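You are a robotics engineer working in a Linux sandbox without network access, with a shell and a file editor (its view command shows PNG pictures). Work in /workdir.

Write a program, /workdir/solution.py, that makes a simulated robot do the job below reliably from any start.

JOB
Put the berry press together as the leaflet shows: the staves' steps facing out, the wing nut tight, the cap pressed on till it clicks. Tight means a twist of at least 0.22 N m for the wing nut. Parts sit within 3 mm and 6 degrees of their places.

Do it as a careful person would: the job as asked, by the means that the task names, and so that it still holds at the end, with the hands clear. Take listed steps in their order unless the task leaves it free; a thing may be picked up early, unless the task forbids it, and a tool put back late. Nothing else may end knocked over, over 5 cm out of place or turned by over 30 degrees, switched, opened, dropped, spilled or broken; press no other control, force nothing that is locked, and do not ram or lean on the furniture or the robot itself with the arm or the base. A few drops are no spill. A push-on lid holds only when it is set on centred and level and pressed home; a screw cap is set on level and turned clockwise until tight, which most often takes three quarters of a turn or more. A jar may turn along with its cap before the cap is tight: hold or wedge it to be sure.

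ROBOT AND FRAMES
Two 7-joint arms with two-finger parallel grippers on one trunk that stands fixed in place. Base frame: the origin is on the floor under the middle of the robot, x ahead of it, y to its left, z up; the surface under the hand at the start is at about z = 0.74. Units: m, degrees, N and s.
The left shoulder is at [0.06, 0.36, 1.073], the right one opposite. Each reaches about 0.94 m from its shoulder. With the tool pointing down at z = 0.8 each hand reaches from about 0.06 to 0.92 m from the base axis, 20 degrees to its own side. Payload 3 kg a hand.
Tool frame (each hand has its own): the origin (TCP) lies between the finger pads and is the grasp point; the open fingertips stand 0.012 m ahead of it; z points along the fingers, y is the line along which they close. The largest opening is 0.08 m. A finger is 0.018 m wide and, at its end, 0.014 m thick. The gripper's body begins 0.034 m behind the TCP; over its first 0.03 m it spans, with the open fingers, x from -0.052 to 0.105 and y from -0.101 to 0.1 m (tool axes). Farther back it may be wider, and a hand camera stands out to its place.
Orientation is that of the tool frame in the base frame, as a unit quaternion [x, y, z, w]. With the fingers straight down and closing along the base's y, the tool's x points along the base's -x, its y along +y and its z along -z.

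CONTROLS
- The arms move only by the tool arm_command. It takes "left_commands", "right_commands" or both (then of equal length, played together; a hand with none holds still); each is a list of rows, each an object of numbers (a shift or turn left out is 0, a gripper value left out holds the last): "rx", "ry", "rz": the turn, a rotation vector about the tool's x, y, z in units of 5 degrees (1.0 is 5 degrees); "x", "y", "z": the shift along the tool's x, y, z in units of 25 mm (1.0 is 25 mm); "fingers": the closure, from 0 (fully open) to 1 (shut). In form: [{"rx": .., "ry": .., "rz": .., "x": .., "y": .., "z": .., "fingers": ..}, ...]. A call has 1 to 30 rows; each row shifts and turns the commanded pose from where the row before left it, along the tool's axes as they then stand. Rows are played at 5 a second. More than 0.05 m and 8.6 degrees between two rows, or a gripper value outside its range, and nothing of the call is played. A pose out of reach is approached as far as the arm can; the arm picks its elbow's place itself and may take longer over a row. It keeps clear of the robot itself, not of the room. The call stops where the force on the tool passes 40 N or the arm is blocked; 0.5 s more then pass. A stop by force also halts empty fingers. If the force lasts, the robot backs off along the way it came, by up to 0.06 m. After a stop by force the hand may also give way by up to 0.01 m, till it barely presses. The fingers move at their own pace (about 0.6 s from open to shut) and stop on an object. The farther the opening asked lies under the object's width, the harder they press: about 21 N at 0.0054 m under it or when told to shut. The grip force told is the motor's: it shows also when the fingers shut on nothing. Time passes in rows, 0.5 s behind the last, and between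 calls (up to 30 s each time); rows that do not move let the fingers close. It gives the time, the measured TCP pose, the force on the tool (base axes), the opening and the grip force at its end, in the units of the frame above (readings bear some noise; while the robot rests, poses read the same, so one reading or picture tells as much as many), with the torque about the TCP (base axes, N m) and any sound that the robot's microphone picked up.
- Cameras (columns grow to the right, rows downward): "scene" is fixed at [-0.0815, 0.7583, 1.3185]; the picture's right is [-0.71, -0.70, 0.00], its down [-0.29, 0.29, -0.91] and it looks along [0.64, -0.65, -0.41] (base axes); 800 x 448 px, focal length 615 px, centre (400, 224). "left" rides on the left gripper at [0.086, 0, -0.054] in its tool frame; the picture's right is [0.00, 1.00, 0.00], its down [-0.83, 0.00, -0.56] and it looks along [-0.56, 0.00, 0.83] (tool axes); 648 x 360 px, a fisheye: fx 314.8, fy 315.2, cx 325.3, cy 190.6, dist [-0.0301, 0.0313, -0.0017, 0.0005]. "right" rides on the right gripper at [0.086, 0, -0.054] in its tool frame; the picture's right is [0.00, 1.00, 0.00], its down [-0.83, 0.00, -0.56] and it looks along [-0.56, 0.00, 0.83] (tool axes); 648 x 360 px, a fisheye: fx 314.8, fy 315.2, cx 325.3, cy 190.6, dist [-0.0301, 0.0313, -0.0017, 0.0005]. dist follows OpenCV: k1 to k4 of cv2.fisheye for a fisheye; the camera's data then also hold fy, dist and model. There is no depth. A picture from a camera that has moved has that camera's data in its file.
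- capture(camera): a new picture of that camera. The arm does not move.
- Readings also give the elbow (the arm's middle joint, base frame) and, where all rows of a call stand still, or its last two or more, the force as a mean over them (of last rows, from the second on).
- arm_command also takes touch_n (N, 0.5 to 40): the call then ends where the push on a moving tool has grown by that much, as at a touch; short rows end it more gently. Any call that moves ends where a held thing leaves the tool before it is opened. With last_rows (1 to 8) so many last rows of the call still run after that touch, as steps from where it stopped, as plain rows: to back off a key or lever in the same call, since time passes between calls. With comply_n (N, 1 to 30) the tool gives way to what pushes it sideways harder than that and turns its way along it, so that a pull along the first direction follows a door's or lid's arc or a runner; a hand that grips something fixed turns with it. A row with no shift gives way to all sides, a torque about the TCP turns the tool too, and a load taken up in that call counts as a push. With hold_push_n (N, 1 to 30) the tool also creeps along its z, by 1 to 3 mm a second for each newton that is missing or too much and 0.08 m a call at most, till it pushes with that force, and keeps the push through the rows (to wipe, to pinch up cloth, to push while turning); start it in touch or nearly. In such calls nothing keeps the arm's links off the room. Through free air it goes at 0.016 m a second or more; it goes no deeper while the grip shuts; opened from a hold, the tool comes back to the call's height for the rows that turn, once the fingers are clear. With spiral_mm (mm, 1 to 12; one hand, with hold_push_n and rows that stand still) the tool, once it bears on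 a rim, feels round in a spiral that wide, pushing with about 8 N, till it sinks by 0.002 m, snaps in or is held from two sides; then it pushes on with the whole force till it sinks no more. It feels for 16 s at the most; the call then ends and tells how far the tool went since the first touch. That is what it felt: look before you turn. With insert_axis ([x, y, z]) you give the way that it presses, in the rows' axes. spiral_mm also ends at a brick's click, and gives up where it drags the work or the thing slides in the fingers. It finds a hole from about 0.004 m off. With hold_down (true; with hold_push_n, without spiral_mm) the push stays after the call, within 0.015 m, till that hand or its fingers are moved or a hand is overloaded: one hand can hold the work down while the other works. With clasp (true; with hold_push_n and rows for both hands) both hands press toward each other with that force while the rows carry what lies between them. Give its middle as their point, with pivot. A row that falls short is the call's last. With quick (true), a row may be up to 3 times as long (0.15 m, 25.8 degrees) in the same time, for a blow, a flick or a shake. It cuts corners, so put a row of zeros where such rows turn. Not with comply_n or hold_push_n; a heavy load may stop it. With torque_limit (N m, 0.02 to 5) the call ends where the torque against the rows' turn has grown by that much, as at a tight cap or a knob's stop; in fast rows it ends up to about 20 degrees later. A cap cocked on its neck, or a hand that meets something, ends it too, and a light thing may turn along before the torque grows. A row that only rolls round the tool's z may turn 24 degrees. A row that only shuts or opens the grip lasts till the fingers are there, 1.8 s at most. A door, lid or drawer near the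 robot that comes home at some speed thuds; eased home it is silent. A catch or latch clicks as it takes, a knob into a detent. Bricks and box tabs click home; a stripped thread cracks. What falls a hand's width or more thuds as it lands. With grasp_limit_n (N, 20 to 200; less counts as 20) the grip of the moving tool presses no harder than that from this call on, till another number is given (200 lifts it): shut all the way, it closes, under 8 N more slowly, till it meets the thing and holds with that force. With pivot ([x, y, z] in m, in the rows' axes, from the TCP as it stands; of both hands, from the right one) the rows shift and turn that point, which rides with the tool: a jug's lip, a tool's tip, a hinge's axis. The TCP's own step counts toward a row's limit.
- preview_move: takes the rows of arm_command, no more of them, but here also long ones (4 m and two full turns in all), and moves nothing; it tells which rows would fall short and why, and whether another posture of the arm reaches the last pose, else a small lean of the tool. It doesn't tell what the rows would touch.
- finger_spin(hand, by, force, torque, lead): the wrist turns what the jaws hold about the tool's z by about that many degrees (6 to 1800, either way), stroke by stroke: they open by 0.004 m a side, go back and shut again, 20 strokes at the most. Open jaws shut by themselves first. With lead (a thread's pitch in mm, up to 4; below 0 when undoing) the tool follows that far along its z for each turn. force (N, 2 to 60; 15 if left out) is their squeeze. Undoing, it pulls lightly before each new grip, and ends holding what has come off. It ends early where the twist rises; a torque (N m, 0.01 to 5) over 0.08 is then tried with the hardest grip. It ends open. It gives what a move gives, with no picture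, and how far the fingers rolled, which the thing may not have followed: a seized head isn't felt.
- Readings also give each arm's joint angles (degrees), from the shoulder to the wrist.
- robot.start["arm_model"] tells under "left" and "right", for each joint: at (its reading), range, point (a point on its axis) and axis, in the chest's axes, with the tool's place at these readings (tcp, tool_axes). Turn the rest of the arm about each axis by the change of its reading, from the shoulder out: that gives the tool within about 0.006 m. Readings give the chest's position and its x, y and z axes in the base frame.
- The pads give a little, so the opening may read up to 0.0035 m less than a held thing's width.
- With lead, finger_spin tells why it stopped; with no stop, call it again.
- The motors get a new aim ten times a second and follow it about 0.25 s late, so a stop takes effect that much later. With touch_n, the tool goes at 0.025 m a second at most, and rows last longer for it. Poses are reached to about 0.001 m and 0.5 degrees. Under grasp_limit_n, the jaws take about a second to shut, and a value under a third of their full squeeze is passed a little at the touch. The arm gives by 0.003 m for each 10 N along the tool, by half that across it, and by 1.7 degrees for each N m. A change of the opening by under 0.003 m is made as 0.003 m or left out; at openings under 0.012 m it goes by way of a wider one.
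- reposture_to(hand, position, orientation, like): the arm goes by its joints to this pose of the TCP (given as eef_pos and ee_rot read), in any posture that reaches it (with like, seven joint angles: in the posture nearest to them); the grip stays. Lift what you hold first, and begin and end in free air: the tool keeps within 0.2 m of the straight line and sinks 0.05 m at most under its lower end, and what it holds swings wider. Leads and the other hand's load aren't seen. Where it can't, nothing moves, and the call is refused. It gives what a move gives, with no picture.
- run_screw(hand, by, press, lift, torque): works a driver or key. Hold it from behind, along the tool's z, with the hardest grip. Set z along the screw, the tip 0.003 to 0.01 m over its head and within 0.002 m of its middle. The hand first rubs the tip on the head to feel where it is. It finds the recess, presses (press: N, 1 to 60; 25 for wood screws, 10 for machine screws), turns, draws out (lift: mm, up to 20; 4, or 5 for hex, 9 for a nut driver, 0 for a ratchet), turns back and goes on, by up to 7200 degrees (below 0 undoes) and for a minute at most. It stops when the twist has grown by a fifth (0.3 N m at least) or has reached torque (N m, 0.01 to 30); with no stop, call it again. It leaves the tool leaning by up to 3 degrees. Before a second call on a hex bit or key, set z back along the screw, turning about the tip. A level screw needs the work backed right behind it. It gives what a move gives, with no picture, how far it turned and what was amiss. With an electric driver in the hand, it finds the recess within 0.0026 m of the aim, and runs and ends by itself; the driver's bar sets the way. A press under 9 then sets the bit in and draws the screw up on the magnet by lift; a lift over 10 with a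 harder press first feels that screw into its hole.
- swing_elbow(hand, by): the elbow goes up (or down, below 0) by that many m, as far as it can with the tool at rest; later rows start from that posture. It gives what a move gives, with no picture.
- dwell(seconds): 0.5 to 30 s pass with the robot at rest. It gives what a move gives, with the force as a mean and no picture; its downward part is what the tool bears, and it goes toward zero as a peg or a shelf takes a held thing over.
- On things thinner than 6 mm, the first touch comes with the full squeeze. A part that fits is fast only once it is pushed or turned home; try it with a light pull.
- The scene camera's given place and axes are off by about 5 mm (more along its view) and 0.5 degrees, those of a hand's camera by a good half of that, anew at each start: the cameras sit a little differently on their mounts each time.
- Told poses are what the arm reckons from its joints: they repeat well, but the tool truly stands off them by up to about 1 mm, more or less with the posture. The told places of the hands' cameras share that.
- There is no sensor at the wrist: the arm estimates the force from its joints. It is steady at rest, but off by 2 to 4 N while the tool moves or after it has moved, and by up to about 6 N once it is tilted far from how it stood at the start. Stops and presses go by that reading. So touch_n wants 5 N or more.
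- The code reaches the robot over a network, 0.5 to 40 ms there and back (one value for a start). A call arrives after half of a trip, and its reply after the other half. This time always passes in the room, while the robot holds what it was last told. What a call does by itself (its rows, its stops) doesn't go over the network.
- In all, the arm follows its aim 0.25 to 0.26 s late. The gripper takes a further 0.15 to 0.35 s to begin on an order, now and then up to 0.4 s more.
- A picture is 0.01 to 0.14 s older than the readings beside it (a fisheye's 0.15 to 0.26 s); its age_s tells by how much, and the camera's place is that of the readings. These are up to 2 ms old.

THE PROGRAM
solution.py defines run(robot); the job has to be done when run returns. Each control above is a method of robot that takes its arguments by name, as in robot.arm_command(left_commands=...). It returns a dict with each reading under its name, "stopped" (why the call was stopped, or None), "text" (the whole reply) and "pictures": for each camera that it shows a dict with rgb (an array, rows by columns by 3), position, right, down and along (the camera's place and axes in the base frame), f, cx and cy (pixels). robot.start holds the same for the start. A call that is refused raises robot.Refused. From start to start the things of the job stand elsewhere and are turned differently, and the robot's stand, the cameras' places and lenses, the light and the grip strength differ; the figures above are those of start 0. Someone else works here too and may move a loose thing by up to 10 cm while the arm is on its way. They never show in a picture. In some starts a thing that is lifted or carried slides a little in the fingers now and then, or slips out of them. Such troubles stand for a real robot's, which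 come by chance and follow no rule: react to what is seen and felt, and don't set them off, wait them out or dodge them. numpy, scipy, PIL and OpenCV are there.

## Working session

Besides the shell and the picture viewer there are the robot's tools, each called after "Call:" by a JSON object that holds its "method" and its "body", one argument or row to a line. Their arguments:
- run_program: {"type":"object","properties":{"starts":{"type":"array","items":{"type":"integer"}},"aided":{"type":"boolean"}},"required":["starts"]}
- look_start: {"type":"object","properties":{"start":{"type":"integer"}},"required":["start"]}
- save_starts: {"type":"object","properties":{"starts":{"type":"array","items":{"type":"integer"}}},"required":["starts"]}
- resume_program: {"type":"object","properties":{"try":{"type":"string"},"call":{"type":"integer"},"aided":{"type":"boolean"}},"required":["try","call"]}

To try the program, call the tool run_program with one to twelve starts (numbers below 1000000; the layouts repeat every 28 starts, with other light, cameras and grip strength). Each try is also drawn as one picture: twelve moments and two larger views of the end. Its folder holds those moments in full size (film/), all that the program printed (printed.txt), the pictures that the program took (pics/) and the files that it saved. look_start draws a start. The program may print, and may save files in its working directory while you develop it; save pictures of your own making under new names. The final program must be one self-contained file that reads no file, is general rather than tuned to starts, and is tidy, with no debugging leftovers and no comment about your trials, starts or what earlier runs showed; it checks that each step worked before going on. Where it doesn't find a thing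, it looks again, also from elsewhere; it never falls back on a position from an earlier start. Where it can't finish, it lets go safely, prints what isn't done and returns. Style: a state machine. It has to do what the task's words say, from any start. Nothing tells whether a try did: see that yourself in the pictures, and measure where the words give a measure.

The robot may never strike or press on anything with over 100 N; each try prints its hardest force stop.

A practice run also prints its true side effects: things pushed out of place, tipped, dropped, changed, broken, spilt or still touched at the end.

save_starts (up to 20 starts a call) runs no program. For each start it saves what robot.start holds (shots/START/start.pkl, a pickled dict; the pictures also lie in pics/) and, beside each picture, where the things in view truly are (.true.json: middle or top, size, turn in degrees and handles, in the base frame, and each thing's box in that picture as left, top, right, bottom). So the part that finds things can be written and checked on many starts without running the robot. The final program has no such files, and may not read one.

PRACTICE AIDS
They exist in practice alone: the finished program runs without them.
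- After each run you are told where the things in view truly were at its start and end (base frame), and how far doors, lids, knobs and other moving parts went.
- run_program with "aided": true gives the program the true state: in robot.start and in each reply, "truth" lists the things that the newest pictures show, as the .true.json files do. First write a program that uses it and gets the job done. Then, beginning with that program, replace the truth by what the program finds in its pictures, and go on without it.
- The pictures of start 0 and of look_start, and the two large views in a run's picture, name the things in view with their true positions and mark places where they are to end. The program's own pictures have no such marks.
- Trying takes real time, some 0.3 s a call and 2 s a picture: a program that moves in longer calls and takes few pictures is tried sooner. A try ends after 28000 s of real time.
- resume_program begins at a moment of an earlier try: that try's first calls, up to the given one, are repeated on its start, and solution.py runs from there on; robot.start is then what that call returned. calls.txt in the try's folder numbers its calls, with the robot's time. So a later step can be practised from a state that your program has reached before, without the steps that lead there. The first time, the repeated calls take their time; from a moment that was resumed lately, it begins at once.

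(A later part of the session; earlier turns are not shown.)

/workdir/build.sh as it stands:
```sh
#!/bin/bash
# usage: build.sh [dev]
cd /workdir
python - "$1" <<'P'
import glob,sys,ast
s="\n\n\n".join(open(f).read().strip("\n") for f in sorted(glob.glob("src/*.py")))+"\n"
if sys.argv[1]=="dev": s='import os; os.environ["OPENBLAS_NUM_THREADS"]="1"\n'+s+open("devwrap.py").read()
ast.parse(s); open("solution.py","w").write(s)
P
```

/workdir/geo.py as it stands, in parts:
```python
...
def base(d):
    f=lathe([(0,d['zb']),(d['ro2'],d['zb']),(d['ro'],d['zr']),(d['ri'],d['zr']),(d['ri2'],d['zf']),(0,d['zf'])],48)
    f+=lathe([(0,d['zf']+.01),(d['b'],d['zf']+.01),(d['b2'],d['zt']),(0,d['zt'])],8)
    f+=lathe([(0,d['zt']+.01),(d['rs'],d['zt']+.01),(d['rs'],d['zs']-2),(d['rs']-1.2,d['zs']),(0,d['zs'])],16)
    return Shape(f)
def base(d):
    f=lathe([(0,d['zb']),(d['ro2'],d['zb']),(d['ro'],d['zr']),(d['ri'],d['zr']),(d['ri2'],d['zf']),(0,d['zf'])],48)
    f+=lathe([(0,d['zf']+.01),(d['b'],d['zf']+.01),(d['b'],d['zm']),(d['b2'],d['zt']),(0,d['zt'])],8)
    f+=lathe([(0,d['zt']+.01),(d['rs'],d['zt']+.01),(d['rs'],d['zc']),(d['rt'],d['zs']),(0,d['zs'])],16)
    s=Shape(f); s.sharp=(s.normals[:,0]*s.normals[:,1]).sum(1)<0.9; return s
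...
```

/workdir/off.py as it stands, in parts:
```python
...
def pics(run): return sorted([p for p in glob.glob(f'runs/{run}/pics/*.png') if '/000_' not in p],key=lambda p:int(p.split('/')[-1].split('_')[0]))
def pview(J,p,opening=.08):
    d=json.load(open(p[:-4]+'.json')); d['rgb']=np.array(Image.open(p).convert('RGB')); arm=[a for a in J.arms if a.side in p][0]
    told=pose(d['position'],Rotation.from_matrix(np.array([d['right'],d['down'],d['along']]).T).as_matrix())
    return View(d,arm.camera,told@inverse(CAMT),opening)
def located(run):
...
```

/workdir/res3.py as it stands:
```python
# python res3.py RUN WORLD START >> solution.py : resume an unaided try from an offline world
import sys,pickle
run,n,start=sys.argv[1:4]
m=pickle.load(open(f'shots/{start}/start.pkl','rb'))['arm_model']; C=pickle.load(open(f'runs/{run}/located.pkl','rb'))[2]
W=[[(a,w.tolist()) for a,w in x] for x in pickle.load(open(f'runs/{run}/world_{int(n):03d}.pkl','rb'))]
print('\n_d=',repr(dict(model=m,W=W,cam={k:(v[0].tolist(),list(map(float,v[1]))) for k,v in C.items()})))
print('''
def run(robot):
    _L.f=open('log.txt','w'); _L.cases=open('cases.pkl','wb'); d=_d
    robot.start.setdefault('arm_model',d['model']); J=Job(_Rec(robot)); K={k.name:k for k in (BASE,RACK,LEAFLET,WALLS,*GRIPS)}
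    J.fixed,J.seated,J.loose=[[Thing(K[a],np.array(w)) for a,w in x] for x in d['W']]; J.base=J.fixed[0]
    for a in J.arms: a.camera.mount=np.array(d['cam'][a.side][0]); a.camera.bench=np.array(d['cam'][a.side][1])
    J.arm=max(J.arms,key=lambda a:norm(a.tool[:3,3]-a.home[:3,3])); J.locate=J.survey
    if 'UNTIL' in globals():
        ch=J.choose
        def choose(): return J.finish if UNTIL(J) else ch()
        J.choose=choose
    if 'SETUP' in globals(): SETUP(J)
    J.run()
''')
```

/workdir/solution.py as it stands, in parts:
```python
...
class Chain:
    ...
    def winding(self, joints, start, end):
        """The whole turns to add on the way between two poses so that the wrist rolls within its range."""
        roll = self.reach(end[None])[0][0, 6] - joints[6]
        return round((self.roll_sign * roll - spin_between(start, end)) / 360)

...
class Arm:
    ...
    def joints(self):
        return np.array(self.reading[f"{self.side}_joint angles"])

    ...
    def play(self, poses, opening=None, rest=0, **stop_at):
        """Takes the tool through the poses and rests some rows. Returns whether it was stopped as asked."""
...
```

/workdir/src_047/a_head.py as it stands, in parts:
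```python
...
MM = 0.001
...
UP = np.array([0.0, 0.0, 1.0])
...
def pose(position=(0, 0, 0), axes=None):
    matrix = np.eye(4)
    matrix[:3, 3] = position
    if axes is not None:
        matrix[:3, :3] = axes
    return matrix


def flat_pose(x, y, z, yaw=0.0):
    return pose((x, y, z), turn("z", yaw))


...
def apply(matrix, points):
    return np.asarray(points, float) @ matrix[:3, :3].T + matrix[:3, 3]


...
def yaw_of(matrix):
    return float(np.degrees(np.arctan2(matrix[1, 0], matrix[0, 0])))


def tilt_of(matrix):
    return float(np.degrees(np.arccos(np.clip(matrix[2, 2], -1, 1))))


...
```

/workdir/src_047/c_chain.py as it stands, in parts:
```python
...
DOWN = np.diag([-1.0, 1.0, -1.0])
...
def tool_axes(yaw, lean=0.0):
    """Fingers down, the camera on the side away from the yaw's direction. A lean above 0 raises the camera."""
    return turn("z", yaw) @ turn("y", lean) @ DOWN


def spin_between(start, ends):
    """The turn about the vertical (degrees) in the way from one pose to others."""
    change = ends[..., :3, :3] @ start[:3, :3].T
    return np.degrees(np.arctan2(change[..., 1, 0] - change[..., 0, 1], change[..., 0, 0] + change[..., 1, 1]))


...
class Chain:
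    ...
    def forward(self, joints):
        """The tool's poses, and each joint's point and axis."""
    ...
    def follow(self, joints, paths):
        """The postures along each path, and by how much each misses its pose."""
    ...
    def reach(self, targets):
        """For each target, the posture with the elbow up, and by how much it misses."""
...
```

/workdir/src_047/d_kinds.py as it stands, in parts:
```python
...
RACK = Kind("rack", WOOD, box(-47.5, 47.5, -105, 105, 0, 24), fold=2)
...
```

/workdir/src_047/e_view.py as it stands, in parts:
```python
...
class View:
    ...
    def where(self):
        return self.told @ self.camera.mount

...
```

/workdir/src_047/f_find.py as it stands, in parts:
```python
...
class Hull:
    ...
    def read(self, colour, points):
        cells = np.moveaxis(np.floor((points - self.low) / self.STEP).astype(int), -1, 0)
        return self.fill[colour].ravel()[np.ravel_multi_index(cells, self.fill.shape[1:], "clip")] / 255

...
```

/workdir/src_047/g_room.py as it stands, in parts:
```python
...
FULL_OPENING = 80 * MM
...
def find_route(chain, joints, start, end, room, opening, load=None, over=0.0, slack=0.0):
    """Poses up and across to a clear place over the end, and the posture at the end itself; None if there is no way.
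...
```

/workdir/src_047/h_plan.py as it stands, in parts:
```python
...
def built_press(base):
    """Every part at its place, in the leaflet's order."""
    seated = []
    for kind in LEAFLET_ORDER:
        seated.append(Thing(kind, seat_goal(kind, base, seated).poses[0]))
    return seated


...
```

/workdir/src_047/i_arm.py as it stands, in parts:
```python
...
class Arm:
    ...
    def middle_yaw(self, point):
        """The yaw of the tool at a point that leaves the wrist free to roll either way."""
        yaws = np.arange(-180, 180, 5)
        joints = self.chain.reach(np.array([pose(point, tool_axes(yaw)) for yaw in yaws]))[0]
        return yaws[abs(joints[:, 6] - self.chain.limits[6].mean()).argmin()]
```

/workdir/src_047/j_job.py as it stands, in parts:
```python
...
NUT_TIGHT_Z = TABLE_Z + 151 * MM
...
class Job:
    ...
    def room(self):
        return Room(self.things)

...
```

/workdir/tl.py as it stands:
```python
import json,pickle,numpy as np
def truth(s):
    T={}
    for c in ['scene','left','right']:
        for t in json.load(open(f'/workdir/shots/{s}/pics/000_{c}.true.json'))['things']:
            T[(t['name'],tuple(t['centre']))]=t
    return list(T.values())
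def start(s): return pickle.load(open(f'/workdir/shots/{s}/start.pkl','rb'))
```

```bash
cd /workdir; cat t9.py | head -20; cat t51.py; cat > t52.py <<'E'
exec(open('off.py').read())
np.set_printoptions(suppress=True,precision=1,linewidth=250)
run='048_start225'; J=located(run)
print(J.base.where[:3,3],yaw_of(J.base.where))
for p in pics(run):
    n=int(p.split('/')[-1].split('_')[0])
    if 585<n<640:
        v=pview(J,p); t=v.tool; a=[a for a in J.arms if a.side in p][0]
        q=a.chain.reach(t[None])[0]; print(p[-13:],t[:3,3]*1000,'spin',round(float(spin_between(pose(axes=DOWN),t))),'lean',round(180-tilt_of(t)),'z',t[:3,2].round(2)*100,q[0],a.chain.forward(q)[1][0,3]*1000)
print(J.arms[1].chain.limits)
E
python t52.py
```

```text
import os; os.environ['OPENBLAS_NUM_THREADS']='1'
exec(open('dev.py').read())
import tl,types
robot=types.SimpleNamespace(start=tl.start(0))
def settle(t):
    k=t.kind; best=None
    for tw in same_poses(k):
        A=(t.where@tw)[:3,:3]
        for r in k.rests:
            a=np.arccos(np.clip(A[2]@r[2],-1,1))
            if best is None or a<best[0]-1e-6: best=(a,A,r)
    a,A,r=best; t.where=k.resting(Rotation.from_rotvec(unit(np.cross(A@r[2],UP))*a).as_matrix()@A,*t.middle[:2])
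def desc(p):
    g=p.grip; t=p.thing
    if not p.goal: return f"{t.kind.name[:3]}-DRAG:{p.arm.side[0]} l{180-tilt_of(p.pick):.0f} {((p.target-t.where)[:2,3]*1000).round()}"
    return f"{t.kind.name[:3]}{'' if p.goal.on_press else '-STAGE%.0f'%tilt_of(p.target)}:{p.arm.side[0]} w{g.width*1000:.0f} l{180-tilt_of(g.tool):.0f} z{g.tool[2,3]*1000:.0f} c{p.cost:.1f}"
def hard(J):
    built=built_press(J.base); J.hardness={t:hardness(J.arms,t,[t,*J.fixed,*built[:last_step(t.kind)]]) for t in J.loose if t.kind in GRIPS}
def step(J):
    J.choose(); p=J.trip; t=p.thing; d=desc(p); J.loose=without(J.loose,t); J.seated=without(J.seated,t); t.where=p.target
exec(open('off.py').read())
run='041_start217'; J=located(run); B=built_press(J.base); B[14].where=flat_pose(*J.base.where[:2,3],NUT_TIGHT_Z,-159)
pickle.dump([[(t.kind.name,t.where) for t in x] for x in(J.fixed,B,[t for t in J.loose if t.kind is RACK])],open(f'runs/{run}/world_999.pkl','wb'))
[0.7 0.1 0.7] 0.015464951807582115
/586_left.png [ 499.7  440.6 1039.8] spin 0 lean 10 z [-17.  -0. -99.] [ -9.4  -9.7  -0.3 132.7  -1.8  66.6  -8.8] [  87.3  365.2 1398.5]
591_right.png [ 640.8 -140.1  871.6] spin -120 lean 45 z [ 36.  61. -71.] [ 16.1  24.8   3.3 120.7  94.7  26.2  52.6] [ 257.7 -297.8 1325.4]
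597_right.png [678.7  94.3 959.8] spin 90 lean 45 z [ -0.  71. -70.] [ 29.2  37.9   2.1  87.8  58.2  44.5 -99.1] [ 284.5 -230.9 1271.9]
599_right.png [678.8  94.8 944.4] spin 90 lean 45 z [ -0.  70. -71.] [  29.3   39.3    2.3   87.4   57.9   43.6 -100.1] [ 288.4 -227.9 1265.4]
601_right.png [678.8  94.4 930.8] spin 90 lean 45 z [ -0.  71. -71.] [  29.1   40.6    2.4   87.2   59.3   43.3 -101.7] [ 292.2 -226.3 1259.6]
604_right.png [679.   94.5 976.1] spin 90 lean 45 z [ -0.  71. -71.] [ 29.2  36.7   2.   87.4  56.5  45.6 -97.6] [ 281.  -233.2 1277.3]
631_right.png [711.6  80.5 990.3] spin 170 lean 0 z [  -0.   -0. -100.] [  33.7   55.2    0.7   45.2   -0.6   79.7 -135.9] [ 314.2 -188.9 1185.9]
633_right.png [ 687.6   51.3 1020.8] spin 100 lean 0 z [   0.    1. -100.] [ 32.7  41.1   0.7  65.3  -0.2  73.4 -66.7] [ 286.4 -213.2 1256.9]
635_right.png [ 574.9   40.3 1000.6] spin 30 lean 15 z [ 23.  13. -96.] [ 36.8  15.4   1.3 113.7  -4.2  35.9  11. ] [ 189.5 -260.3 1355.8]
637_right.png [640.  132.7 990.5] spin -40 lean 0 z [   1.   -1. -100.] [39.8 45.2  1.  62.7 -1.2 72.1 80.6] [ 275.8 -178.  1237.3]
639_right.png [ 499.  -160.1 1040.7] spin 0 lean 10 z [-17.  -0. -99.] [ 22.4  -4.2   0.7 126.5   4.1  66.8  21.1] [ 114.2 -336.3 1394.3]
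[[-164.  164.]
 [ -99.   99.]
 [-164.  164.]
 [   6.  174.]
 [-164.  164.]
 [ -33.  179.]
 [-209.  119.]]
```

```bash
cd /workdir; cat > t53.py <<'E'
exec(open('off.py').read())
np.set_printoptions(suppress=True,precision=1,linewidth=250)
run='048_start225'; J=located(run); a=J.arms[1]; c=a.chain
B=built_press(J.base); B[14].where=flat_pose(*J.base.where[:2,3],NUT_TIGHT_Z,-159)
J.seated=B; J.loose=[t for t in J.loose if t.kind is RACK]
T={int(p.split('/')[-1].split('_')[0]):pview(J,p).tool for p in pics(run) if 585<int(p.split('/')[-1].split('_')[0])<640}
q=a.home_joints; cur=a.home
def go(q,cur,end,name,over=0,show=False):
    r=find_route(c,q,cur,end,J.room,FULL_OPENING,over=over)
    P=c.follow(q[None],r[0][None])[0][0]
    if show:
        for i,(p,w) in enumerate(zip(P,r[0])): print(i+1,w[:3,3]*1000,p,c.forward(p[None])[1][0,3]*1000)
    print(name,len(P),r[1],c.forward(r[1][None])[1][0,3]*1000); return r[1],end
q,cur=go(q,cur,T[591],'pick')
q,cur=go(q,cur,T[597],'carry')
q,cur=go(q,cur,T[604],'check')
pt=apply(B[-1].where,30*MM*UP); end=pose(pt,tool_axes(a.middle_yaw(pt))); print(a.middle_yaw(pt))
go(q,cur,end,'hover',60*MM,True)
pickle.dump([[(t.kind.name,t.where) for t in x] for x in(J.fixed,B,J.loose)],open(f'runs/{run}/world_999.pkl','wb'))
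E
python t53.py
```

```text
pick 19 [ -6.3  27.6  27.7 120.6  88.4  17.3  52.2] [ 273.9 -344.8 1319.2]
carry 55 [-15.5  59.8  61.4  91.5 -13.6  30.7 -60.6] [ 361.4 -368.2 1197.9]
check 3 [-15.7  58.5  62.1  91.  -13.3  32.4 -60.3] [ 358.3 -368.2 1205.2]
80
1 [679.   94.5 976.1] [-15.7  58.5  62.1  91.  -13.3  32.4 -60.3] [ 358.3 -368.2 1205.2]
2 [679.   94.5 976.1] [-15.7  58.5  62.1  91.  -13.3  32.4 -60.3] [ 358.3 -368.2 1205.2]
3 [679.1  95.5 980.9] [-11.2  53.4  57.   88.6 -15.1  36.6 -53.9] [ 348.2 -346.3 1225.5]
4 [679.3  96.5 985.7] [ -6.   49.8  52.   85.2 -17.3  42.3 -48. ] [ 339.2 -324.  1238.3]
5 [679.5  97.5 990.5] [ -0.5  47.9  47.3  80.5 -19.8  49.5 -42.7] [ 332.2 -301.8 1243.5]
6 [679.6  98.5 995.4] [  5.2  47.7  43.1  74.2 -22.6  58.2 -38.3] [ 327.8 -278.8 1241.1]
7 [ 679.8   99.5 1000.2] [ 11.4  49.4  39.2  65.7 -25.4  68.2 -35. ] [ 325.4 -253.1 1230.3]
8 [ 679.9  100.5 1005. ] [ 18.5  53.4  35.4  53.6 -28.2  80.  -33.3] [ 323.4 -221.4 1207.3]
hover 8 [ 17.3  55.5  34.6  59.3 -29.3  72.9 -32. ] [ 331.3 -226.3 1196. ]
```

```bash
cd /workdir; ./build.sh dev; python res3.py 048_start225 999 215 >> solution.py; cat >> solution.py <<'E'
def SETUP(J):
    J.tight=True; J.arm=J.arms[1]; a=J.arm
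    def probe():
        print({k:v for k,v in J.robot.start.items() if k.startswith('right') or k=='clock'})
        pt=apply(J.seated[-1].where,30*MM*UP); end=pose(pt,tool_axes(a.middle_yaw(pt)))
        r=find_route(a.chain,a.joints,a.tool,end,J.room,FULL_OPENING,over=60*MM)
        P=a.chain.follow(a.joints[None],r[0][None])[0][0]; print(len(P),a.chain.winding(a.joints,a.tool,end))
        for k in range(0,min(len(P),24),4):
            a.play(r[0][k:k+4]); i=min(k+3,len(P)-1)
            print(i,'model',P[i].round(),(a.chain.forward(P[i][None])[1][0,3]*1000).round(),'real',a.joints.round(),np.round(a.reading['right_elbow'],3)*1000)
    J.locate=probe
E
```

```text
(no output)
```

Call:
{"method": "resume_program", "body": {
  "try": "runs/048_start225",
  "call": 552
}}

```text
start 225: the program ran to its end; ended at 1340 s after 2 calls; force stops 0; side effects: none; picture: runs/049_start225/film.png
truly, at the start (base frame, m): socket ring middle [0.452, 0.011, 0.752], turned -157.0 degrees; oak stave middle [0.865, 0.441, 0.787], turned -163.0 degrees; oak stave middle [0.565, 0.192, 0.787], turned 115.0 degrees; oak stave middle [0.725, 0.21, 0.787], turned -28.0 degrees; oak stave middle [0.78, 0.194, 0.787], turned 120.0 degrees; oak stave middle [0.649, 0.342, 0.787], turned -88.0 degrees; oak stave middle [0.587, 0.299, 0.787], turned -108.0 degrees; oak stave middle [0.586, 0.465, 0.787], turned 58.0 degrees; oak stave middle [0.823, 0.12, 0.787], turned 115.0 degrees; top hoop middle [0.733, -0.16, 0.749], turned 158.0 degrees; pressing plate middle [0.426, 0.319, 0.766], turned 80.0 degrees; spacer block middle [0.516, 0.448, 0.752], turned 26.0 degrees; spacer block middle [0.716, 0.521, 0.752], turned 16.0 degrees; thrust washer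 middle [0.757, -0.354, 0.744], turned 32.0 degrees; wing nut middle [0.82, 0.011, 0.75], turned 17.0 degrees; spindle cap middle [0.6, -0.372, 0.749], turned 98.0 degrees
truly, at the end (base frame, m): socket ring middle [0.68, 0.1, 0.787], turned -135.0 degrees; oak stave middle [0.641, 0.061, 0.826], turned -135.0 degrees; oak stave middle [0.625, 0.101, 0.826], turned 180.0 degrees; oak stave middle [0.719, 0.061, 0.826], turned -45.0 degrees; oak stave middle [0.72, 0.139, 0.826], turned 45.0 degrees; oak stave middle [0.736, 0.1, 0.826], turned 0.0 degrees; oak stave middle [0.68, 0.044, 0.827], turned -91.0 degrees; oak stave middle [0.681, 0.156, 0.826], turned 90.0 degrees; oak stave middle [0.641, 0.14, 0.826], turned 135.0 degrees; top hoop middle [0.679, 0.1, 0.861], turned 89.0 degrees; pressing plate middle [0.68, 0.1, 0.809], turned 22.0 degrees; spacer block middle [0.681, 0.099, 0.847], turned -3.0 degrees; spacer block middle [0.68, 0.1, 0.871], turned 0.0 degrees; thrust washer middle [0.68, 0.1, 0.887], turned 33.0 degrees; wing nut middle [0.68, 0.1, 0.901], turned 101.0 degrees; spindle cap middle [0.68, 0.1, 0.924], turned -66.0 degrees
{'clock': 1336.4, 'right_eef_pos': [0.6801, 0.0946, 0.9758], 'right_ee_rot': [0.655, -0.652, -0.271, -0.269], 'right_wrist_force': [0.5, 0.7, -1.4], 'right_torque': [0.32, -0.32, 0.01], 'right_opening': 0.0403, 'right_grasp_force': 0.1, 'right_joint angles': [-15.2, 58.1, 61.5, 90.7, -12.5, 32.5, -60.6], 'right_elbow': [0.3579, -0.3661, 1.206]}
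8 0
3 model [ -5.  50.  51.  85. -17.  42. -48.] [ 339. -322. 1239.] real [ -6.  50.  51.  85. -17.  42. -48.] [ 339. -322. 1238.]
7 model [ 19.  53.  35.  54. -28.  80. -33.] [ 323. -221. 1208.] real [ 19.  53.  35.  54. -27.  80. -33.] [ 323. -221. 1208.]
NOT DONE: cap not clicked home
```

```bash
cd /workdir; cat >> t53.py <<'E'
print('park')
q=np.array([-15.2, 58.1, 61.5, 90.7, -12.5, 32.5, -60.6])
r=find_route(c,q,cur,a.home,J.room,FULL_OPENING)
P=c.follow(q[None],r[0][None])[0][0]
for i,(p,w) in enumerate(zip(P,r[0])):
    _,j,ax=c.forward(p[None]); print(i+1,w[:3,3]*1000,p,j[0,3]*1000,j[0,4]*1000,ax[0,3]*100, J.room.tree.query(j[0,3])[0]*1000)
w=J.fixed[2]; pts=apply(w.where,w.kind.cloud); print(len(pts), pts.min(0)*1000, pts.max(0)*1000)
s=pts[(pts[:,1]<-0.6)&(pts[:,2]>1.1)]; print(len(s), np.unique(s[:,0].round(3))[:8]*1000, np.unique(s[:,2].round(3))[:8]*1000)
E
python t53.py | sed -n '/^park/,$p'; sed -n 1,105p src/b_shape.py; sed -n 1,60p src/d_kinds.py
```

```text
park
1 [679.   94.5 976.1] [-15.5  58.1  61.7  91.  -12.4  32.3 -60.8] [ 357.6 -367.1 1206.8] [ 603.2  -83.  1091.8] [-32.1  58.1  74.8] 258.3209037677321
2 [679.   94.5 976.1] [-15.5  58.1  61.7  91.  -12.4  32.3 -60.8] [ 357.6 -367.1 1206.8] [ 603.2  -83.  1091.8] [-32.1  58.1  74.8] 258.32090376860566
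3 [668.3  77.3 980.9] [-18.5  53.9  61.7  97.1 -12.2  29.  -57.5] [ 346.7 -379.2 1227.8] [ 586.   -96.1 1098.1] [-34.2  61.5  71.1] 245.5377471171848
4 [657.7  60.2 985.7] [-21.3  49.6  61.8 102.6 -11.8  26.2 -54.3] [ 333.8 -388.7 1248.3] [ 569.1 -108.8 1104.8] [-36.1  64.8  67.1] 236.2251955850574
5 [647.1  43.  990.5] [-24.   45.3  62.2 107.7 -11.1  23.9 -51.3] [ 319.3 -395.8 1268.1] [ 552.5 -121.1 1111.8] [-37.8  67.9  62.9] 229.82603933286433
6 [636.4  25.9 995.3] [-26.9  41.   63.  112.3 -10.2  22.1 -48.5] [ 303.2 -400.9 1286.9] [ 536.3 -133.  1119.1] [-39.4  70.9  58.5] 223.74411231277503
7 [ 625.8    8.7 1000.1] [-29.9  36.8  64.2 116.6  -9.1  20.6 -45.9] [ 285.7 -404.3 1304.7] [ 520.3 -144.4 1126.7] [-40.7  73.7  53.9] 220.633807766438
8 [ 615.2   -8.4 1004.9] [-33.4  32.6  66.  120.6  -7.7  19.6 -43.6] [ 267.  -406.1 1321.2] [ 504.6 -155.2 1134.6] [-41.9  76.3  49.2] 219.28571987798216
9 [ 604.5  -25.6 1009.7] [-37.4  28.5  68.6 124.3  -6.   19.1 -41.6] [ 247.1 -406.6 1336.5] [ 489.2 -165.5 1142.7] [-42.8  78.7  44.4] 218.12581475856882
10 [ 593.9  -42.7 1014.5] [-42.5  24.5  72.3 127.8  -3.9  18.9 -39.9] [ 226.1 -405.6 1350.4] [ 473.9 -175.2 1151.1] [-43.5  80.9  39.5] 219.93178951477333
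11 [ 583.3  -59.9 1019.3] [-49.   20.6  77.7 131.   -1.4  19.2 -38.7] [ 204.1 -403.2 1362.8] [ 459.  -184.2 1159.6] [-43.9  83.   34.3] 221.540210871916
12 [ 572.6  -77.  1024.1] [-58.1  17.   85.8 133.9   1.3  19.9 -37.7] [ 181.3 -399.7 1373.6] [ 444.5 -192.7 1168.3] [-44.1  84.9  29.1] 224.96128366463586
13 [ 562.   -94.2 1028.9] [-70.9  14.5  97.4 136.7   2.6  20.9 -35.9] [ 159.6 -398.1 1381.7] [ 431.2 -202.2 1176.5] [-43.6  86.5  24.9] 227.45353523589904
14 [ 551.4 -111.3 1033.6] [-84.7  14.6 109.9 139.2  -0.1  22.3 -31.2] [ 141.8 -404.8 1386. ] [ 420.1 -215.5 1183.7] [-42.3  87.5  23.7] 223.16715998955846
15 [ 540.7 -128.5 1038.4] [-95.   16.7 118.8 141.5  -5.7  24.1 -24.6] [ 127.1 -418.5 1387.2] [ 411.  -231.4 1190.7] [-40.5  87.9  25.1] 212.87202150994634
16 [ 530.1 -145.6 1043.2] [-102.7   19.3  125.   143.4  -11.    26.5  -18.4] [ 112.5 -432.8 1387. ] [ 402.3 -246.8 1198.2] [-38.9  88.1  27. ] 203.41425370287533
17 [ 519.5 -162.8 1048. ] [-108.8   22.1  129.7  145.1  -15.3   29.2  -13.1] [  97.3 -446.3 1385.8] [ 393.5 -261.2 1206.3] [-37.5  88.1  28.9] 196.68468780111422
18 [ 508.9 -179.9 1052.8] [-113.7   24.9  133.4  146.7  -18.6   32.3   -8.7] [  81.6 -458.7 1383.6] [ 384.7 -274.5 1214.8] [-36.4  88.   30.6] 193.0305811280845
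19 [ 498.2 -197.1 1057.6] [-117.9   27.8  136.4  148.   -21.1   35.7   -4.9] [  65.6 -470.  1380.5] [ 375.7 -287.2 1223.4] [-35.5  87.8  32.2] 192.4164362016259
20 [ 487.6 -214.2 1062.4] [-121.5   30.7  138.9  149.2  -22.9   39.2   -1.7] [  49.5 -480.1 1376.6] [ 366.7 -299.3 1232. ] [-34.6  87.6  33.6] 194.82949032528455
21 [ 477.  -231.4 1067.2] [-124.8   33.5  140.9  150.3  -24.2   42.8    1. ] [  33.2 -489.  1371.9] [ 357.8 -311.  1240.6] [-33.9  87.4  34.8] 199.99525823221904
22 [ 466.3 -248.5 1072. ] [-127.7   36.3  142.7  151.1  -25.1   46.4    3.3] [  17.1 -496.6 1366.6] [ 349.  -322.5 1249.2] [-33.1  87.3  35.9] 207.30433778081388
23 [ 455.7 -265.7 1076.8] [-130.4   39.   144.2  151.8  -25.7   50.1    5.3] [   1.3 -502.9 1360.8] [ 340.4 -333.8 1257.6] [-32.3  87.2  36.8] 216.34579881087953
24 [ 445.1 -282.8 1081.6] [-132.9   41.5  145.4  152.4  -26.    53.9    7. ] [ -14.2 -507.8 1354.7] [ 332.  -345.1 1265.9] [-31.3  87.2  37.6] 226.829438534384
25 [ 434.4 -300.  1086.4] [-135.4   43.9  146.5  152.7  -26.1   57.6    8.5] [ -29.2 -511.5 1348.3] [ 323.9 -356.5 1274. ] [-30.2  87.3  38.3] 237.94953344931486
26 [ 423.8 -317.1 1091.2] [-137.7   46.2  147.3  152.9  -26.1   61.2    9.7] [ -43.6 -513.8 1341.9] [ 316.1 -367.9 1282.1] [-29.   87.4  39. ] 249.738376232885
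27 [ 413.2 -334.3 1096. ] [-140.    48.3  148.   153.   -26.    64.8   10.8] [ -57.3 -514.9 1335.6] [ 308.5 -379.6 1289.9] [-27.5  87.6  39.5] 261.61428762596665
28 [ 402.5 -351.4 1100.8] [-142.3   50.2  148.5  152.9  -25.9   68.4   11.8] [ -70.3 -514.7 1329.5] [ 301.2 -391.4 1297.6] [-25.7  87.9  40.1] 273.46604215277466
29 [ 391.9 -368.6 1105.6] [-144.5   51.9  148.9  152.6  -25.7   71.8   12.6] [ -82.3 -513.5 1323.8] [ 294.2 -403.5 1305.2] [-23.7  88.2  40.6] 285.09259724000475
30 [ 381.3 -385.7 1110.4] [-146.7   53.3  149.1  152.1  -25.6   75.2   13.3] [ -93.5 -511.3 1318.6] [ 287.5 -415.9 1312.6] [-21.5  88.5  41.2] 296.1667090101586
31 [ 370.6 -402.9 1115.2] [-148.8   54.6  149.1  151.5  -25.5   78.4   13.8] [-103.6 -508.1 1313.9] [ 281.  -428.7 1319.9] [-19.   88.8  41.9] 306.7458036289451
32 [ 360. -420. 1120.] [-150.9   55.6  149.   150.8  -25.5   81.5   14.3] [-112.7 -504.3 1309.9] [ 274.7 -441.8 1327. ] [-16.2  89.   42.5] 316.6566414605322
5846 [ 179.7 -729.6  740. ] [1180.2  930.7 1540. ]
1528 [180. 181. 185. 186. 187. 189. 190. 192.] [1100. 1101. 1102. 1103. 1104. 1106. 1107. 1108.]

# ---------------------------------------------------------------- shapes (built in mm, kept in m)

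def lathe(profile, sides=24):
    """The faces of a solid of revolution. The profile (apothem, z) runs counter-clockwise; a flat side faces +x."""
    angles = (np.arange(sides) + 0.5) * 2 * np.pi / sides
    stretch = 1 / np.cos(np.pi / sides) if sides <= 8 else 2 / (1 + np.cos(np.pi / sides))
    rim = np.stack([np.cos(angles), np.sin(angles), 0 * angles], 1) * stretch
    rings = [rim * r + UP * z for r, z in profile]
    faces = []
    for (r0, _), (r1, _), low, high in zip(profile, profile[1:] + profile[:1], rings, rings[1:] + rings[:1]):
        if r0 and r1:
            faces += [np.array([low[k - 1], low[k], high[k], high[k - 1]]) for k in range(sides)]
        elif r0 or r1:
            faces.append(low if r0 else high[::-1])
    return faces


def prism(outline, y0, y1):
    """The faces of an outline (x, z; counter-clockwise, star-shaped from its first corner) drawn out along y."""
    front, back = (np.array([(x, y, z) for x, z in outline], float) for y in (y0, y1))
    sides = [np.array([front[k], front[k - 1], back[k - 1], back[k]]) for k in range(len(outline))]
    return sides + [front, back[::-1]]


def box(x0, x1, y0, y1, z0, z1):
    return prism([(x0, z0), (x1, z0), (x1, z1), (x0, z1)], y0, y1)


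def turned(faces, *yaws):
    return [face @ turn("z", yaw).T for yaw in yaws for face in faces]


def box_gaps(points, boxes):
    """The distance from each point to the nearest of the boxes (low corner, high corner)."""
    outside = np.maximum(np.maximum(boxes[:, 0] - points[:, None], points[:, None] - boxes[:, 1]), 0)
    return np.sqrt(np.einsum("ijk,ijk->ij", outside, outside).min(1))


class Shape:
    """A solid as flat faces, with its edges and the two face normals at each."""

    def __init__(self, faces):
        faces = [face * MM for face in faces]
        self.triangles = np.array([(f[0], f[k], f[k + 1]) for f in faces for k in range(1, len(f) - 1)])
        self.corners = np.unique(np.round(np.concatenate(faces), 6), axis=0)
        open_edges, ends, normals = {}, [], []
        for face in faces:
            normal = np.cross(face, np.roll(face, -1, 0)).sum(0)
            normal = normal / norm(normal)
            keys = [tuple(np.round(corner, 7)) for corner in face]
            for k in range(len(face)):
                other = open_edges.pop((keys[k], keys[k - 1]), None)
                if other is None:
                    open_edges[keys[k - 1], keys[k]] = normal
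                elif normal @ other < 0.9999:
                    ends.append((face[k - 1], face[k]))
                    normals.append((normal, other))
        self.ends, self.normals = np.array(ends), np.array(normals)
        self.sharp = (self.normals[:, 0] * self.normals[:, 1]).sum(1) < 0.85
        self.bounds = np.array([[self.corners.min(0), self.corners.max(0)]])
        self.middle = self.bounds[0].mean(0)
        self.radius = norm(self.corners - self.middle).max()
        a, b, c = self.triangles.transpose(1, 0, 2)
        self.area = norm(np.cross(b - a, c - a)).sum() / 2

    def skin(self, count):
        """Points spread evenly over the surface, and the normal at each."""
        a, b, c = self.triangles.transpose(1, 0, 2)
        normals = np.cross(b - a, c - a)
        areas = np.cumsum(norm(normals))
        k = np.searchsorted(areas, (np.arange(count) + 0.5) / count * areas[-1])
        shares = np.random.default_rng(0).dirichlet((1, 1, 1), count)
        return (shares[:, :, None] * self.triangles[k]).sum(1), normals[k] / norm(normals[k])[:, None]

    def cloud(self, spacing):
        """Points that cover the surface and, more densely, the sharp edges."""
        points = self.skin(int(6 * self.area / spacing ** 2))[0]
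        points = points[np.unique(np.round(points / spacing), axis=0, return_index=True)[1]]
        edges = [np.linspace(a, b, int(2 * norm(b - a) / spacing) + 2) for a, b in self.ends[self.sharp]]
        return np.unique(np.round(np.concatenate([points, *edges]), 5), axis=0)

    def hit(self, origin, rays):
        """How far along each ray (in its own lengths) this solid is met; inf where it isn't."""
        reach = np.full(len(rays), np.inf)
        to_middle = self.middle - origin
        near = np.flatnonzero(norm(np.cross(unit(rays), to_middle)) < self.radius)
        if len(near):
            a, b, c = (self.triangles - origin).transpose(1, 0, 2)
            volume = (a * np.cross(b, c)).sum(1)
            a, b, c, volume = (v[volume < 0] for v in (a, b, c, volume))
            u, v, w = (rays[near] @ np.cross(p, q).T for p, q in ((a, b), (b, c), (c, a)))
            inside = (u <= 0) & (v <= 0) & (w <= 0)
            reach[near] = np.where(inside, volume / np.minimum(u + v + w, -1e-30), np.inf).min(1, initial=np.inf)
        return reach


def first_hit(things, origin, rays):
    """How far along each ray the nearest of the things is met."""
    reach = np.full(len(rays), np.inf)
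    for thing in things:
        local = inverse(thing.where)
        reach = np.minimum(reach, thing.kind.shape.hit(apply(local, origin), rays @ local[:3, :3].T))
    return reach


# ---------------------------------------------------------------- what there is

GREY, BLACK, RED, WOOD, WALNUT, BRASS, GREEN = range(7)

# Each colour is a line from lit to shaded, and a width, in (log R/G, log G/B, log G) against the bench's colour.
PALETTE = np.array([
    [(0.00, 0.00, 0.60), (0.01, 0.01, -0.45), (0.040, 0.035, 0.15)],
    [(-0.06, -0.11, -0.55), (-0.02, -0.07, -1.90), (0.035, 0.035, 0.15)],
    [(0.45, 0.00, -0.50), (1.20, 0.10, -2.20), (0.110, 0.055, 0.40)],
    [(0.11, 0.18, 0.35), (0.27, 0.35, -0.70), (0.035, 0.050, 0.30)],
    [(0.17, 0.01, -0.40), (0.31, 0.21, -1.20), (0.040, 0.045, 0.30)],
    [(0.06, 0.45, 0.40), (0.20, 0.65, -0.40), (0.060, 0.075, 0.40)],
    [(-0.24, 0.08, 0.00), (-0.60, 0.35, -1.30), (0.080, 0.060, 0.40)]], np.float32)


class Kind:
    """A sort of thing. It looks the same fold times round its z, and also upside down if it is reversible.

    Each of its rests is a way to lie on the bench: a turn about its z, then a tilt about y.
    """

    def __init__(self, name, colour, faces, fold=1, reversible=False, rests=((0, 0),)):
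        self.name, self.colour, self.fold, self.reversible = name, colour, fold, reversible
        self.shape = Shape(faces)
        self.rests = [turn("y", tilt) @ turn("z", spin) for spin, tilt in rests]
        self.skin, self.skin_normals = self.shape.skin(160)
        self.core, shell = (np.random.default_rng(0).permutation(self.skin + depth * MM * self.skin_normals)
                            for depth in (-1.5, 8))
        self.shell = shell[cKDTree(self.shape.skin(2000)[0]).query(shell)[0] > 6 * MM]
        self.anchor = self.core[norm(self.core - self.core.mean(0)).argmin()]
        spacing = max(6 * MM, self.shape.radius / 35)
        self.cloud, self.berth = self.shape.cloud(spacing), spacing - 6 * MM

    def resting(self, axes, x=0.0, y=0.0):
        """The pose on the bench with these axes and the middle over (x, y)."""
        middle = axes @ self.shape.middle
        return pose((x - middle[0], y - middle[1], TABLE_Z - (self.shape.corners @ axes[2]).min()), axes)

    def half_turn(self, axis):
        return pose(self.shape.middle, turn(axis, 180)) @ pose(-self.shape.middle)


class Thing:
    def __init__(self, kind, where):
        self.kind, self.where = kind, where
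        self.shown = self.agreement = self.evidence = 0.0

    @property
    def middle(self):
        return apply(self.where, self.kind.shape.middle)

    @property
    def upright(self):
        return tilt_of(self.where) < 15 or (self.kind.reversible and tilt_of(self.where) > 165)

    @property
    def on_bench(self):
        """Whether it lies on the bench in one of its kind's ways."""
        return (abs(self.corners[:, 2].min() - TABLE_Z) < 0.1 * MM
```

```bash
cd /workdir; cat src/h_plan.py
```

```text
# ---------------------------------------------------------------- grips, and where each part belongs

LEANS = (0, -6, 6, -12, 12, -18, 18, -24, 24, -35, 35, -45, 45)
CANTS = (0, -7, 7)
ALL_ROUND = range(-180, 180, 10)
LIFT = 0.12
LEAD = 35 * MM


class Grip:
    """A way to hold a part: the tool's pose in the part's frame, and the width between the pads.

    The tool may come canted to one side; the part then rocks into line as the fingers close. Where the part overhangs
    the fingers, they come and go along their own length, by the lead.
    """

    def __init__(self, tool, width, cost=0.0, cant=0.0, lead=0.0):
        self.tool, self.width, self.cost, self.cant, self.lead = tool, width, cost, pose(axes=turn("x", cant)), lead
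        self.opening = min(width + 18 * MM, FULL_OPENING) if width else 0.0


def grips(point, width, yaws=(0,), leans=LEANS, cost=0.0, cants=(0,), lead=0.0):
    return [Grip(pose(np.array(point) * MM, tool_axes(yaw, lean)), width * MM, cost + abs(cant) / 3, cant, lead)
            for yaw, lean, cant in itertools.product(yaws, leans, cants)]


def ring_grips(leans, cost=0.0, lead=0.0):
    """Across the ring's wall, leaning along it."""
    return [grip for yaw, lean in itertools.product((90, 270), leans)
            for grip in grips(heading(yaw) * np.sign(lean) * 2 + (55.5, 0, 21.5), 18, [yaw], [lean], cost, lead=lead)]


def stave_grips(height, leans, cost, cants=(0,)):
    """Across the stave's width and across its thickness, which is less over the step."""
    middle, thickness = (0, 11) if height < 74 else (-1.75, 7.5)
    return (grips((middle, 0, height), 34, (0, 180), leans, cost, cants)
            + grips((middle, 0, height), thickness, (90, 270), leans, cost + 0.7, cants))


# The grips from all round, and those with a lead, are for parts that have fallen over.
GRIPS = {
    RING: ring_grips((*LEANS, -40, 40, -50, 50)) + ring_grips((-40, 40, 45), 2.0, LEAD)
    + [Grip(RING.half_turn("x") @ grip.tool, grip.width, 2.0, lead=LEAD) for grip in ring_grips((0, 35, 40, 45))],
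    STAVE: stave_grips(92, LEANS, 0.0, CANTS) + stave_grips(98, LEANS, 1.0, CANTS)
    + stave_grips(62, ALL_ROUND, 1.0, (0, -12, 12))
    + [grip for height in (12, 30, 47, 90) for grip in stave_grips(height, ALL_ROUND, 2.0)],
    HOOP: grips((77, 0, 13), 14) + grips((77, 0, 13), 14, [180], cost=1.5)
    + [grip for wall in (45, 90, 135)
       for grip in grips(heading(wall) * 61 + 13 * UP, 3, (wall + 90, wall - 90), cost=2.0)],
    PLATE: grips((0, 0, 54), 32) + grips((0, 0, 42), 32, leans=ALL_ROUND, cost=2.0, lead=LEAD),
    SPACER: grips((0, 0, 25), 48) + grips((0, 0, 13), 48, leans=ALL_ROUND, cost=2.0),
    WASHER: grips((0, 0, 13), 38, leans=[0]) + grips((0, 0, 5), 38, cost=0.5),
    NUT: grips((0, 0, 16), 31.6, cants=CANTS) + grips((0, 0, 16), 31.6, (-30, -15, 15, 30), cost=1.5, cants=CANTS)
    + grips((0, 0, 13), 68, [90], ALL_ROUND, 2.0) + grips((0, 0, 10), 31.6, leans=ALL_ROUND, cost=2.5)
    + grips((0, 0, 13), 67, (70, 80, 100, 110), [lean for lean in ALL_ROUND if 30 < abs(lean) < 150], 3.0),
    CAP: grips((0, 0, 14), 22) + grips((0, 0, 8), 22, leans=ALL_ROUND, cost=2.0)}

# Heights over the bench (mm): where a part ends, the top of what it goes onto, and how far it may slide down by itself.
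SPINDLE_TOP = 182.4
SEATS = {RING: (35, 43, 4.5), STAVE: (39, 59, 14.5), HOOP: (112, 134, 3), PLATE: (43, SPINDLE_TOP, 57),
         SPACER: (95, SPINDLE_TOP, 34), WASHER: (143, SPINDLE_TOP, 4), NUT: (162, SPINDLE_TOP, 1.5),
         CAP: (175, SPINDLE_TOP, 1)}

# From how many degrees off a part surely settles upright, and into any of its other ways to rest.
SETTLES = {RING: (70, 0), STAVE: (0, 0), HOOP: (45, 0), PLATE: (50, 0), SPACER: (30, 20), WASHER: (45, 0),
           NUT: (30, 20), CAP: (20, 20)}


def same_poses(kind):
    """The turns that leave a part as it is."""
    spins = [flat_pose(0, 0, 0, 360 * k / kind.fold) for k in range(kind.fold)]
    return np.array(spins + [kind.half_turn("x") @ spin for spin in spins if kind.reversible])


class Goal:
    """Poses that a part may be put at, each at a cost. It is lined up at hover over one, let go between the drops."""

    def __init__(self, poses, costs, hover, drops, on_press):
        self.poses, self.costs = np.array(poses), np.array(costs, float)
        self.hover, self.drops, self.on_press = hover, drops, on_press


def seat_goal(kind, base, seated):
    height, entry, drop = np.array(SEATS[kind]) * MM
    if kind is STAVE:
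        sockets = seated[0].where @ same_poses(RING) @ pose((55.5 * MM, 0, 4 * MM))
        poses = [socket for socket in sockets
                 if all(norm(thing.where[:3, 3] - socket[:3, 3]) > 0.02 for thing in seated[1:])]
    else:
        height += sum(thing.kind is kind for thing in seated) * kind.shape.corners[:, 2].max()
        yaws = np.arange(0, 360, 10 if kind is NUT else 360 / kind.fold) + (90 if kind is HOOP else 0)
        poses = [base.where @ flat_pose(0, 0, height, yaw) for yaw in yaws]
    return Goal(poses, [0] * len(poses), entry + 7 * MM - height, (min(drop, 1.5 * MM), drop), True)


def built_press(base):
    """Every part at its place, in the leaflet's order."""
    seated = []
    for kind in LEAFLET_ORDER:
        seated.append(Thing(kind, seat_goal(kind, base, seated).poses[0]))
    return seated


def last_step(kind):
    return len(LEAFLET_ORDER) - LEAFLET_ORDER[::-1].index(kind)


def ways_to_set_down(kind):
    """Orientations to let a part go in, each with a cost that grows with how far from upright it comes to rest."""
    for tilt, spin in [(0, 0), *itertools.product(range(10, 181, 10), range(0, 360, 90))]:
        axes = turn("y", tilt) @ turn("z", spin)
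        for rest in kind.rests:
            fall = min(tilt_of(axes @ twin[:3, :3].T @ rest.T) for twin in same_poses(kind))
            if fall < SETTLES[kind][rest is not kind.rests[0]] + 5:
                yield axes, tilt_of(rest) / 8 + fall / 15
                break


def handiness(kind, spots, room):
    """How handy each spot would be for a part: with room round it, and well within reach."""
    free = room.tree.query(spots)[0] - kind.shape.radius
    return 6 * np.minimum(free, 0.1) - 2 * abs(spots[:, 0] - 0.53) - 4 * np.maximum(abs(spots[:, 1]) - 0.45, 0), free


def bench_goal(kind, near, base, room):
    """Free places on the bench from which a part can be taken with a better grip."""
    grid = itertools.product(np.arange(-0.3, -0.04, 0.025), np.arange(-0.5, 0.51, 0.025), [0.02])
    spots = apply(base.where, list(grid))
    merit, free = handiness(kind, spots, room)
    merit -= 0.5 * norm(spots - near) + 9 * (free < 0.02)
    ways, poses, costs = list(ways_to_set_down(kind)), [], []
    for _ in range(3):
        spot = spots[merit.argmax()]
        merit -= norm(spots - spot) < 0.12
        for (axes, cost), yaw in itertools.product(ways, range(0, 360, 30)):
            poses.append(kind.resting(turn("z", yaw) @ axes, *spot[:2]))
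            costs.append(cost)
    return Goal(poses, costs, 15 * MM, (MM, MM if kind is STAVE else 6 * MM), False)


# ---------------------------------------------------------------- choosing a grip and a goal

def cheapest(costs, extra):
    """The least of cost + extra(index), and its index. The extra is worked out only where it can matter."""
    best = (np.inf, None)
    for k in np.argsort(costs):
        if costs[k] >= best[0]:
            break
        best = min(best, (costs[k] + extra(k), k), key=lambda pair: pair[0])
    return best


def crowding(gap, tightest=TIGHTEST):
    return 3 * np.exp((TIGHTEST - gap) / (3 * MM)) if gap >= tightest else np.inf


def pointing_down(tools):
    return (tools[..., 2, 2] < -0.45) & (abs(tools[..., 2, 1]) < 0.6)


def pick_crowding(room, arm, tool, opening, lead=0.0, tightest=TIGHTEST):
    """The cost of the little room that the hand has on its way down to a pose."""
    gap = room.clearance(tool[None], opening)[0]
    if gap >= tightest:
        entry = backed(tool, lead)
        way = np.concatenate([path_between(tool, entry, step=0.012), column(entry, np.arange(0.015, 0.16, 0.02))])
        gap = min(gap, room.clearance(way, opening).min())
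    if gap >= tightest and room.clears_arm(arm.chain, arm.chain.reach(tool[None])[0]):
        return crowding(gap, tightest)
    return np.inf


def release_rise(room, tool, opening, drops, tightest=TIGHTEST):
    """How far over its goal a part has to be let go for the hand to stay clear, and the cost of that place."""
    least, most = drops
    if room.clearance(raised(tool, most)[None], opening)[0] < tightest:
        return most, np.inf
    rises = np.unique(np.maximum(most - np.array([0, 1, 2, 3, 4.5, 6, 9, 13, 20, 30]) * MM, least))[::-1]
    above = room.clearance(column(tool, most + np.arange(0.008, 0.16, 0.018)), opening).min()
    gaps = np.minimum.accumulate(np.minimum(above, room.clearance(column(tool, rises), opening)))
    costs = [crowding(gap, tightest) + (rise - least) / max(most, 10 * MM) for gap, rise in zip(gaps, rises)]
    return rises[gaps >= min(gaps[0] - 0.1 * MM, TIGHTEST)][-1], min(costs)


def best_place(arm, room, grip, goal):
    """The cost and the index of the best of the goal's poses for a part in this grip."""
    tools, costs = goal.poses @ grip.tool, np.full(len(goal.poses), np.inf)
    possible = pointing_down(tools) & (Room([]).clearance(raised(tools, goal.drops[1]), grip.opening) > TIGHTEST)
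    if possible.any():
        costs[possible] = arm.chain.strain(tools[possible], max(goal.hover + 0.02, LIFT)) + goal.costs[possible]
    return cheapest(costs, lambda k: release_rise(room, tools[k], grip.opening, goal.drops)[1])


def ways_to_pick(arms, thing, room, worth):
    """Costs, arms, grips and the tool's poses for taking a thing, the likeliest first, while under worth()."""
    twins, holds, trials = thing.where @ same_poses(thing.kind), GRIPS[thing.kind], []
    wanted = twins @ np.array([grip.tool @ grip.cant for grip in holds])[:, None]
    tips = np.array([hand_boxes(grip.opening)[0, 1:] for grip in holds])
    lifts = np.maximum(0, TABLE_Z + 1.7 * MM + (abs(wanted[..., 2, :3]) * tips).sum(2) - wanted[..., 2, 3])
    picks, possible = raised(wanted, lifts), pointing_down(wanted) & (lifts < 12 * MM)
    for arm in arms if possible.any() else ():
        strains = np.full(possible.shape, np.inf)
        strains[possible] = arm.chain.strain(picks[possible], LIFT)
        trials += [(strain + grip.cost, arm, grip, tools) for strain, grip, tools in zip(strains, holds, picks)]
    for costs, arm, grip, tools in sorted(trials, key=lambda trial: trial[0].min()):
        if costs.min() >= worth():
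            break
        cost, twin = cheapest(costs, lambda k: pick_crowding(room, arm, tools[k], grip.opening, grip.lead))
        if twin is not None:
            hold = inverse(twins[twin]) @ tools[twin] @ grip.cant.T
            yield cost, arm, Grip(hold, grip.width, lead=grip.lead), tools[twin]


def hardness(arms, thing, everything):
    """The cost of the easiest way to take a thing."""
    costs = [np.inf]
    for cost, *_ in ways_to_pick(arms, thing, Room(everything), lambda: min(costs)):
        costs.append(cost)
    return min(costs)


class Trip:
    """One part's way: the arm, its grip, the tool's pose to pick it, the goal and the pose chosen there.

    Without a goal, the part is dragged to that pose. Hold is the grip's pose as it was last seen.
    """

    def __init__(self, cost, thing, arm, grip, pick, goal, target):
        self.cost, self.thing, self.arm, self.grip = cost, thing, arm, grip
        self.pick, self.goal, self.target, self.hold = pick, goal, target, grip.tool
        self.ends = (pick, target @ grip.tool)

    def is_like(self, other):
        """Whether the same hand begins or ends both trips alike."""
        return self.arm is other.arm and any(angle_between(a, b) < 10 and norm((a - b)[:3, 3]) < 10 * MM
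                                             for a, b in zip(self.ends, other.ends))

    @property
    def entry(self):
        return backed(self.pick, self.grip.lead)

    @property
    def load(self):
        return Thing(self.thing.kind, inverse(self.grip.tool))

    @property
    def over_target(self):
        return raised(self.target @ self.grip.tool, self.goal.hover)


def trips(arms, thing, goal, everything, count):
    """The best few ways to take a thing to a goal."""
    others, found = Room(without(everything, thing)), []
    for cost, arm, grip, pick in ways_to_pick(arms, thing, Room(everything),
                                              lambda: found[count - 1].cost if len(found) >= count else np.inf):
        place_cost, target = best_place(arm, others, grip, goal)
        if target is not None and (not grip.lead or pick_crowding(others, arm, pick, grip.width) < np.inf):
            found.append(Trip(cost + place_cost, thing, arm, grip, pick, goal, goal.poses[target]))
            found.sort(key=lambda trip: trip.cost)
    return found


def clear_slides(thing, room):
    """Shifts along the bench that take a thing past all others, each with its gain in handiness; the best first.

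    What seems to reach into the thing is taken to lie under it.
    """
    def is_clear(shift):
        return room.gap_to(shifted(thing.where, shift), inner, outside) > 0

    inner, shifts = thing.kind.shape.bounds + np.array([[2], [-2]]) * MM, []
    outside = np.flatnonzero(box_gaps(apply(inverse(thing.where), room.points), inner))
    lengthwise = np.degrees(np.arctan2(*thing.where[1::-1, 2]))
    for direction in lengthwise + np.arange(0, 360, 15):
        way = [heading(direction) * length for length in np.arange(0.01, 0.26, 0.01)]
        shifts += list(itertools.takewhile(is_clear, way))[2::3]
    gains = handiness(thing.kind, thing.middle + np.array([(0, 0, 0), *shifts]), room)[0]
    return [(gains[k + 1] - gains[0], shifts[k]) for k in np.argsort(-gains[1:])]


def spots_on_top(thing):
    """Points just over a thing's top to drag it by, each with a cost. Pressed beyond its foot, it would tip."""
    skin, cloud = apply(thing.where, thing.kind.skin), apply(thing.where, thing.kind.cloud)
    tops = skin[thing.kind.skin_normals @ thing.where[2, :3] > 0.6]
    foot, around = cloud[cloud[:, 2] < cloud[:, 2].min() + 1.5 * MM], np.array([heading(yaw) for yaw in ALL_ROUND]).T
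    for x, y, _ in tops[np.argsort(norm(tops - thing.middle))[::len(tops) // 14 + 1]]:
        point = np.array([x, y, cloud[norm(cloud[:, :2] - (x, y)) < 17 * MM, 2].max() + 4 * MM])
        tips = ((foot - point) @ around).max(0).min() < 2 * MM
        yield point, (point[2] - TABLE_Z) / 0.02 + norm(point - thing.middle) / 0.03 + 4 * tips


def fingertips_at(point):
    """Poses of the tool with the lowest corner of its shut fingertips at a point."""
    for yaw, lean, cant in itertools.product(range(0, 360, 20), range(-45, 46, 15), range(-24, 25, 12)):
        axes = tool_axes(yaw, lean) @ turn("x", cant)
        yield pose(point - axes @ np.r_[(-9, -14) * np.sign(axes[2, :2].round(3)), 12] * MM, axes)


def drags(arms, thing, everything):
    """Ways to drag a thing that can't be gripped where it lies, two for each spot on it; if it can be, to a grip."""
    def frees(shift):
        moved = Thing(thing.kind, shifted(thing.where, shift))
        return hardness(arms, moved, [moved, *without(everything, thing)]) < np.inf

    def starts(point):
        tools = np.array(list(fingertips_at(point)))
        trials = [(strain, arm, tool) for arm in arms for strain, tool in zip(arm.chain.strain(tools, LIFT), tools)]
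        for strain, arm, tool in sorted(trials, key=lambda trial: trial[0]):
            if strain < np.inf and pick_crowding(room, arm, tool, 0.0) < np.inf:
                yield strain, arm, tool

    def ways(point, cost, slides):
        for strain, arm, tool in itertools.islice(starts(point), 12):
            ends = np.array([shifted(tool, shift) for _, shift in slides])
            for (gain, shift), end, end_strain in zip(slides, ends, arm.chain.strain(ends, LIFT)):
                if (end_strain < np.inf and pick_crowding(others, arm, end, 0.0) < np.inf
                        and others.clearance(path_between(tool, end, step=0.015), 0.0).min() > TIGHTEST):
                    grip = Grip(inverse(thing.where) @ tool, 0.0)
                    yield Trip(cost + strain - 8 * gain, thing, arm, grip, tool, None, shifted(thing.where, shift))
                    break

    room, others = Room(everything), Room(without(everything, thing))
    slides, found = clear_slides(thing, others), []
    for chosen in ([slide for slide in slides if frees(slide[1])], [slide for slide in slides if slide[0] > 0.03]):
        for point, cost in spots_on_top(thing) if chosen and not found else ():
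            found += itertools.islice(ways(point, cost, chosen), 2)
    return found
```

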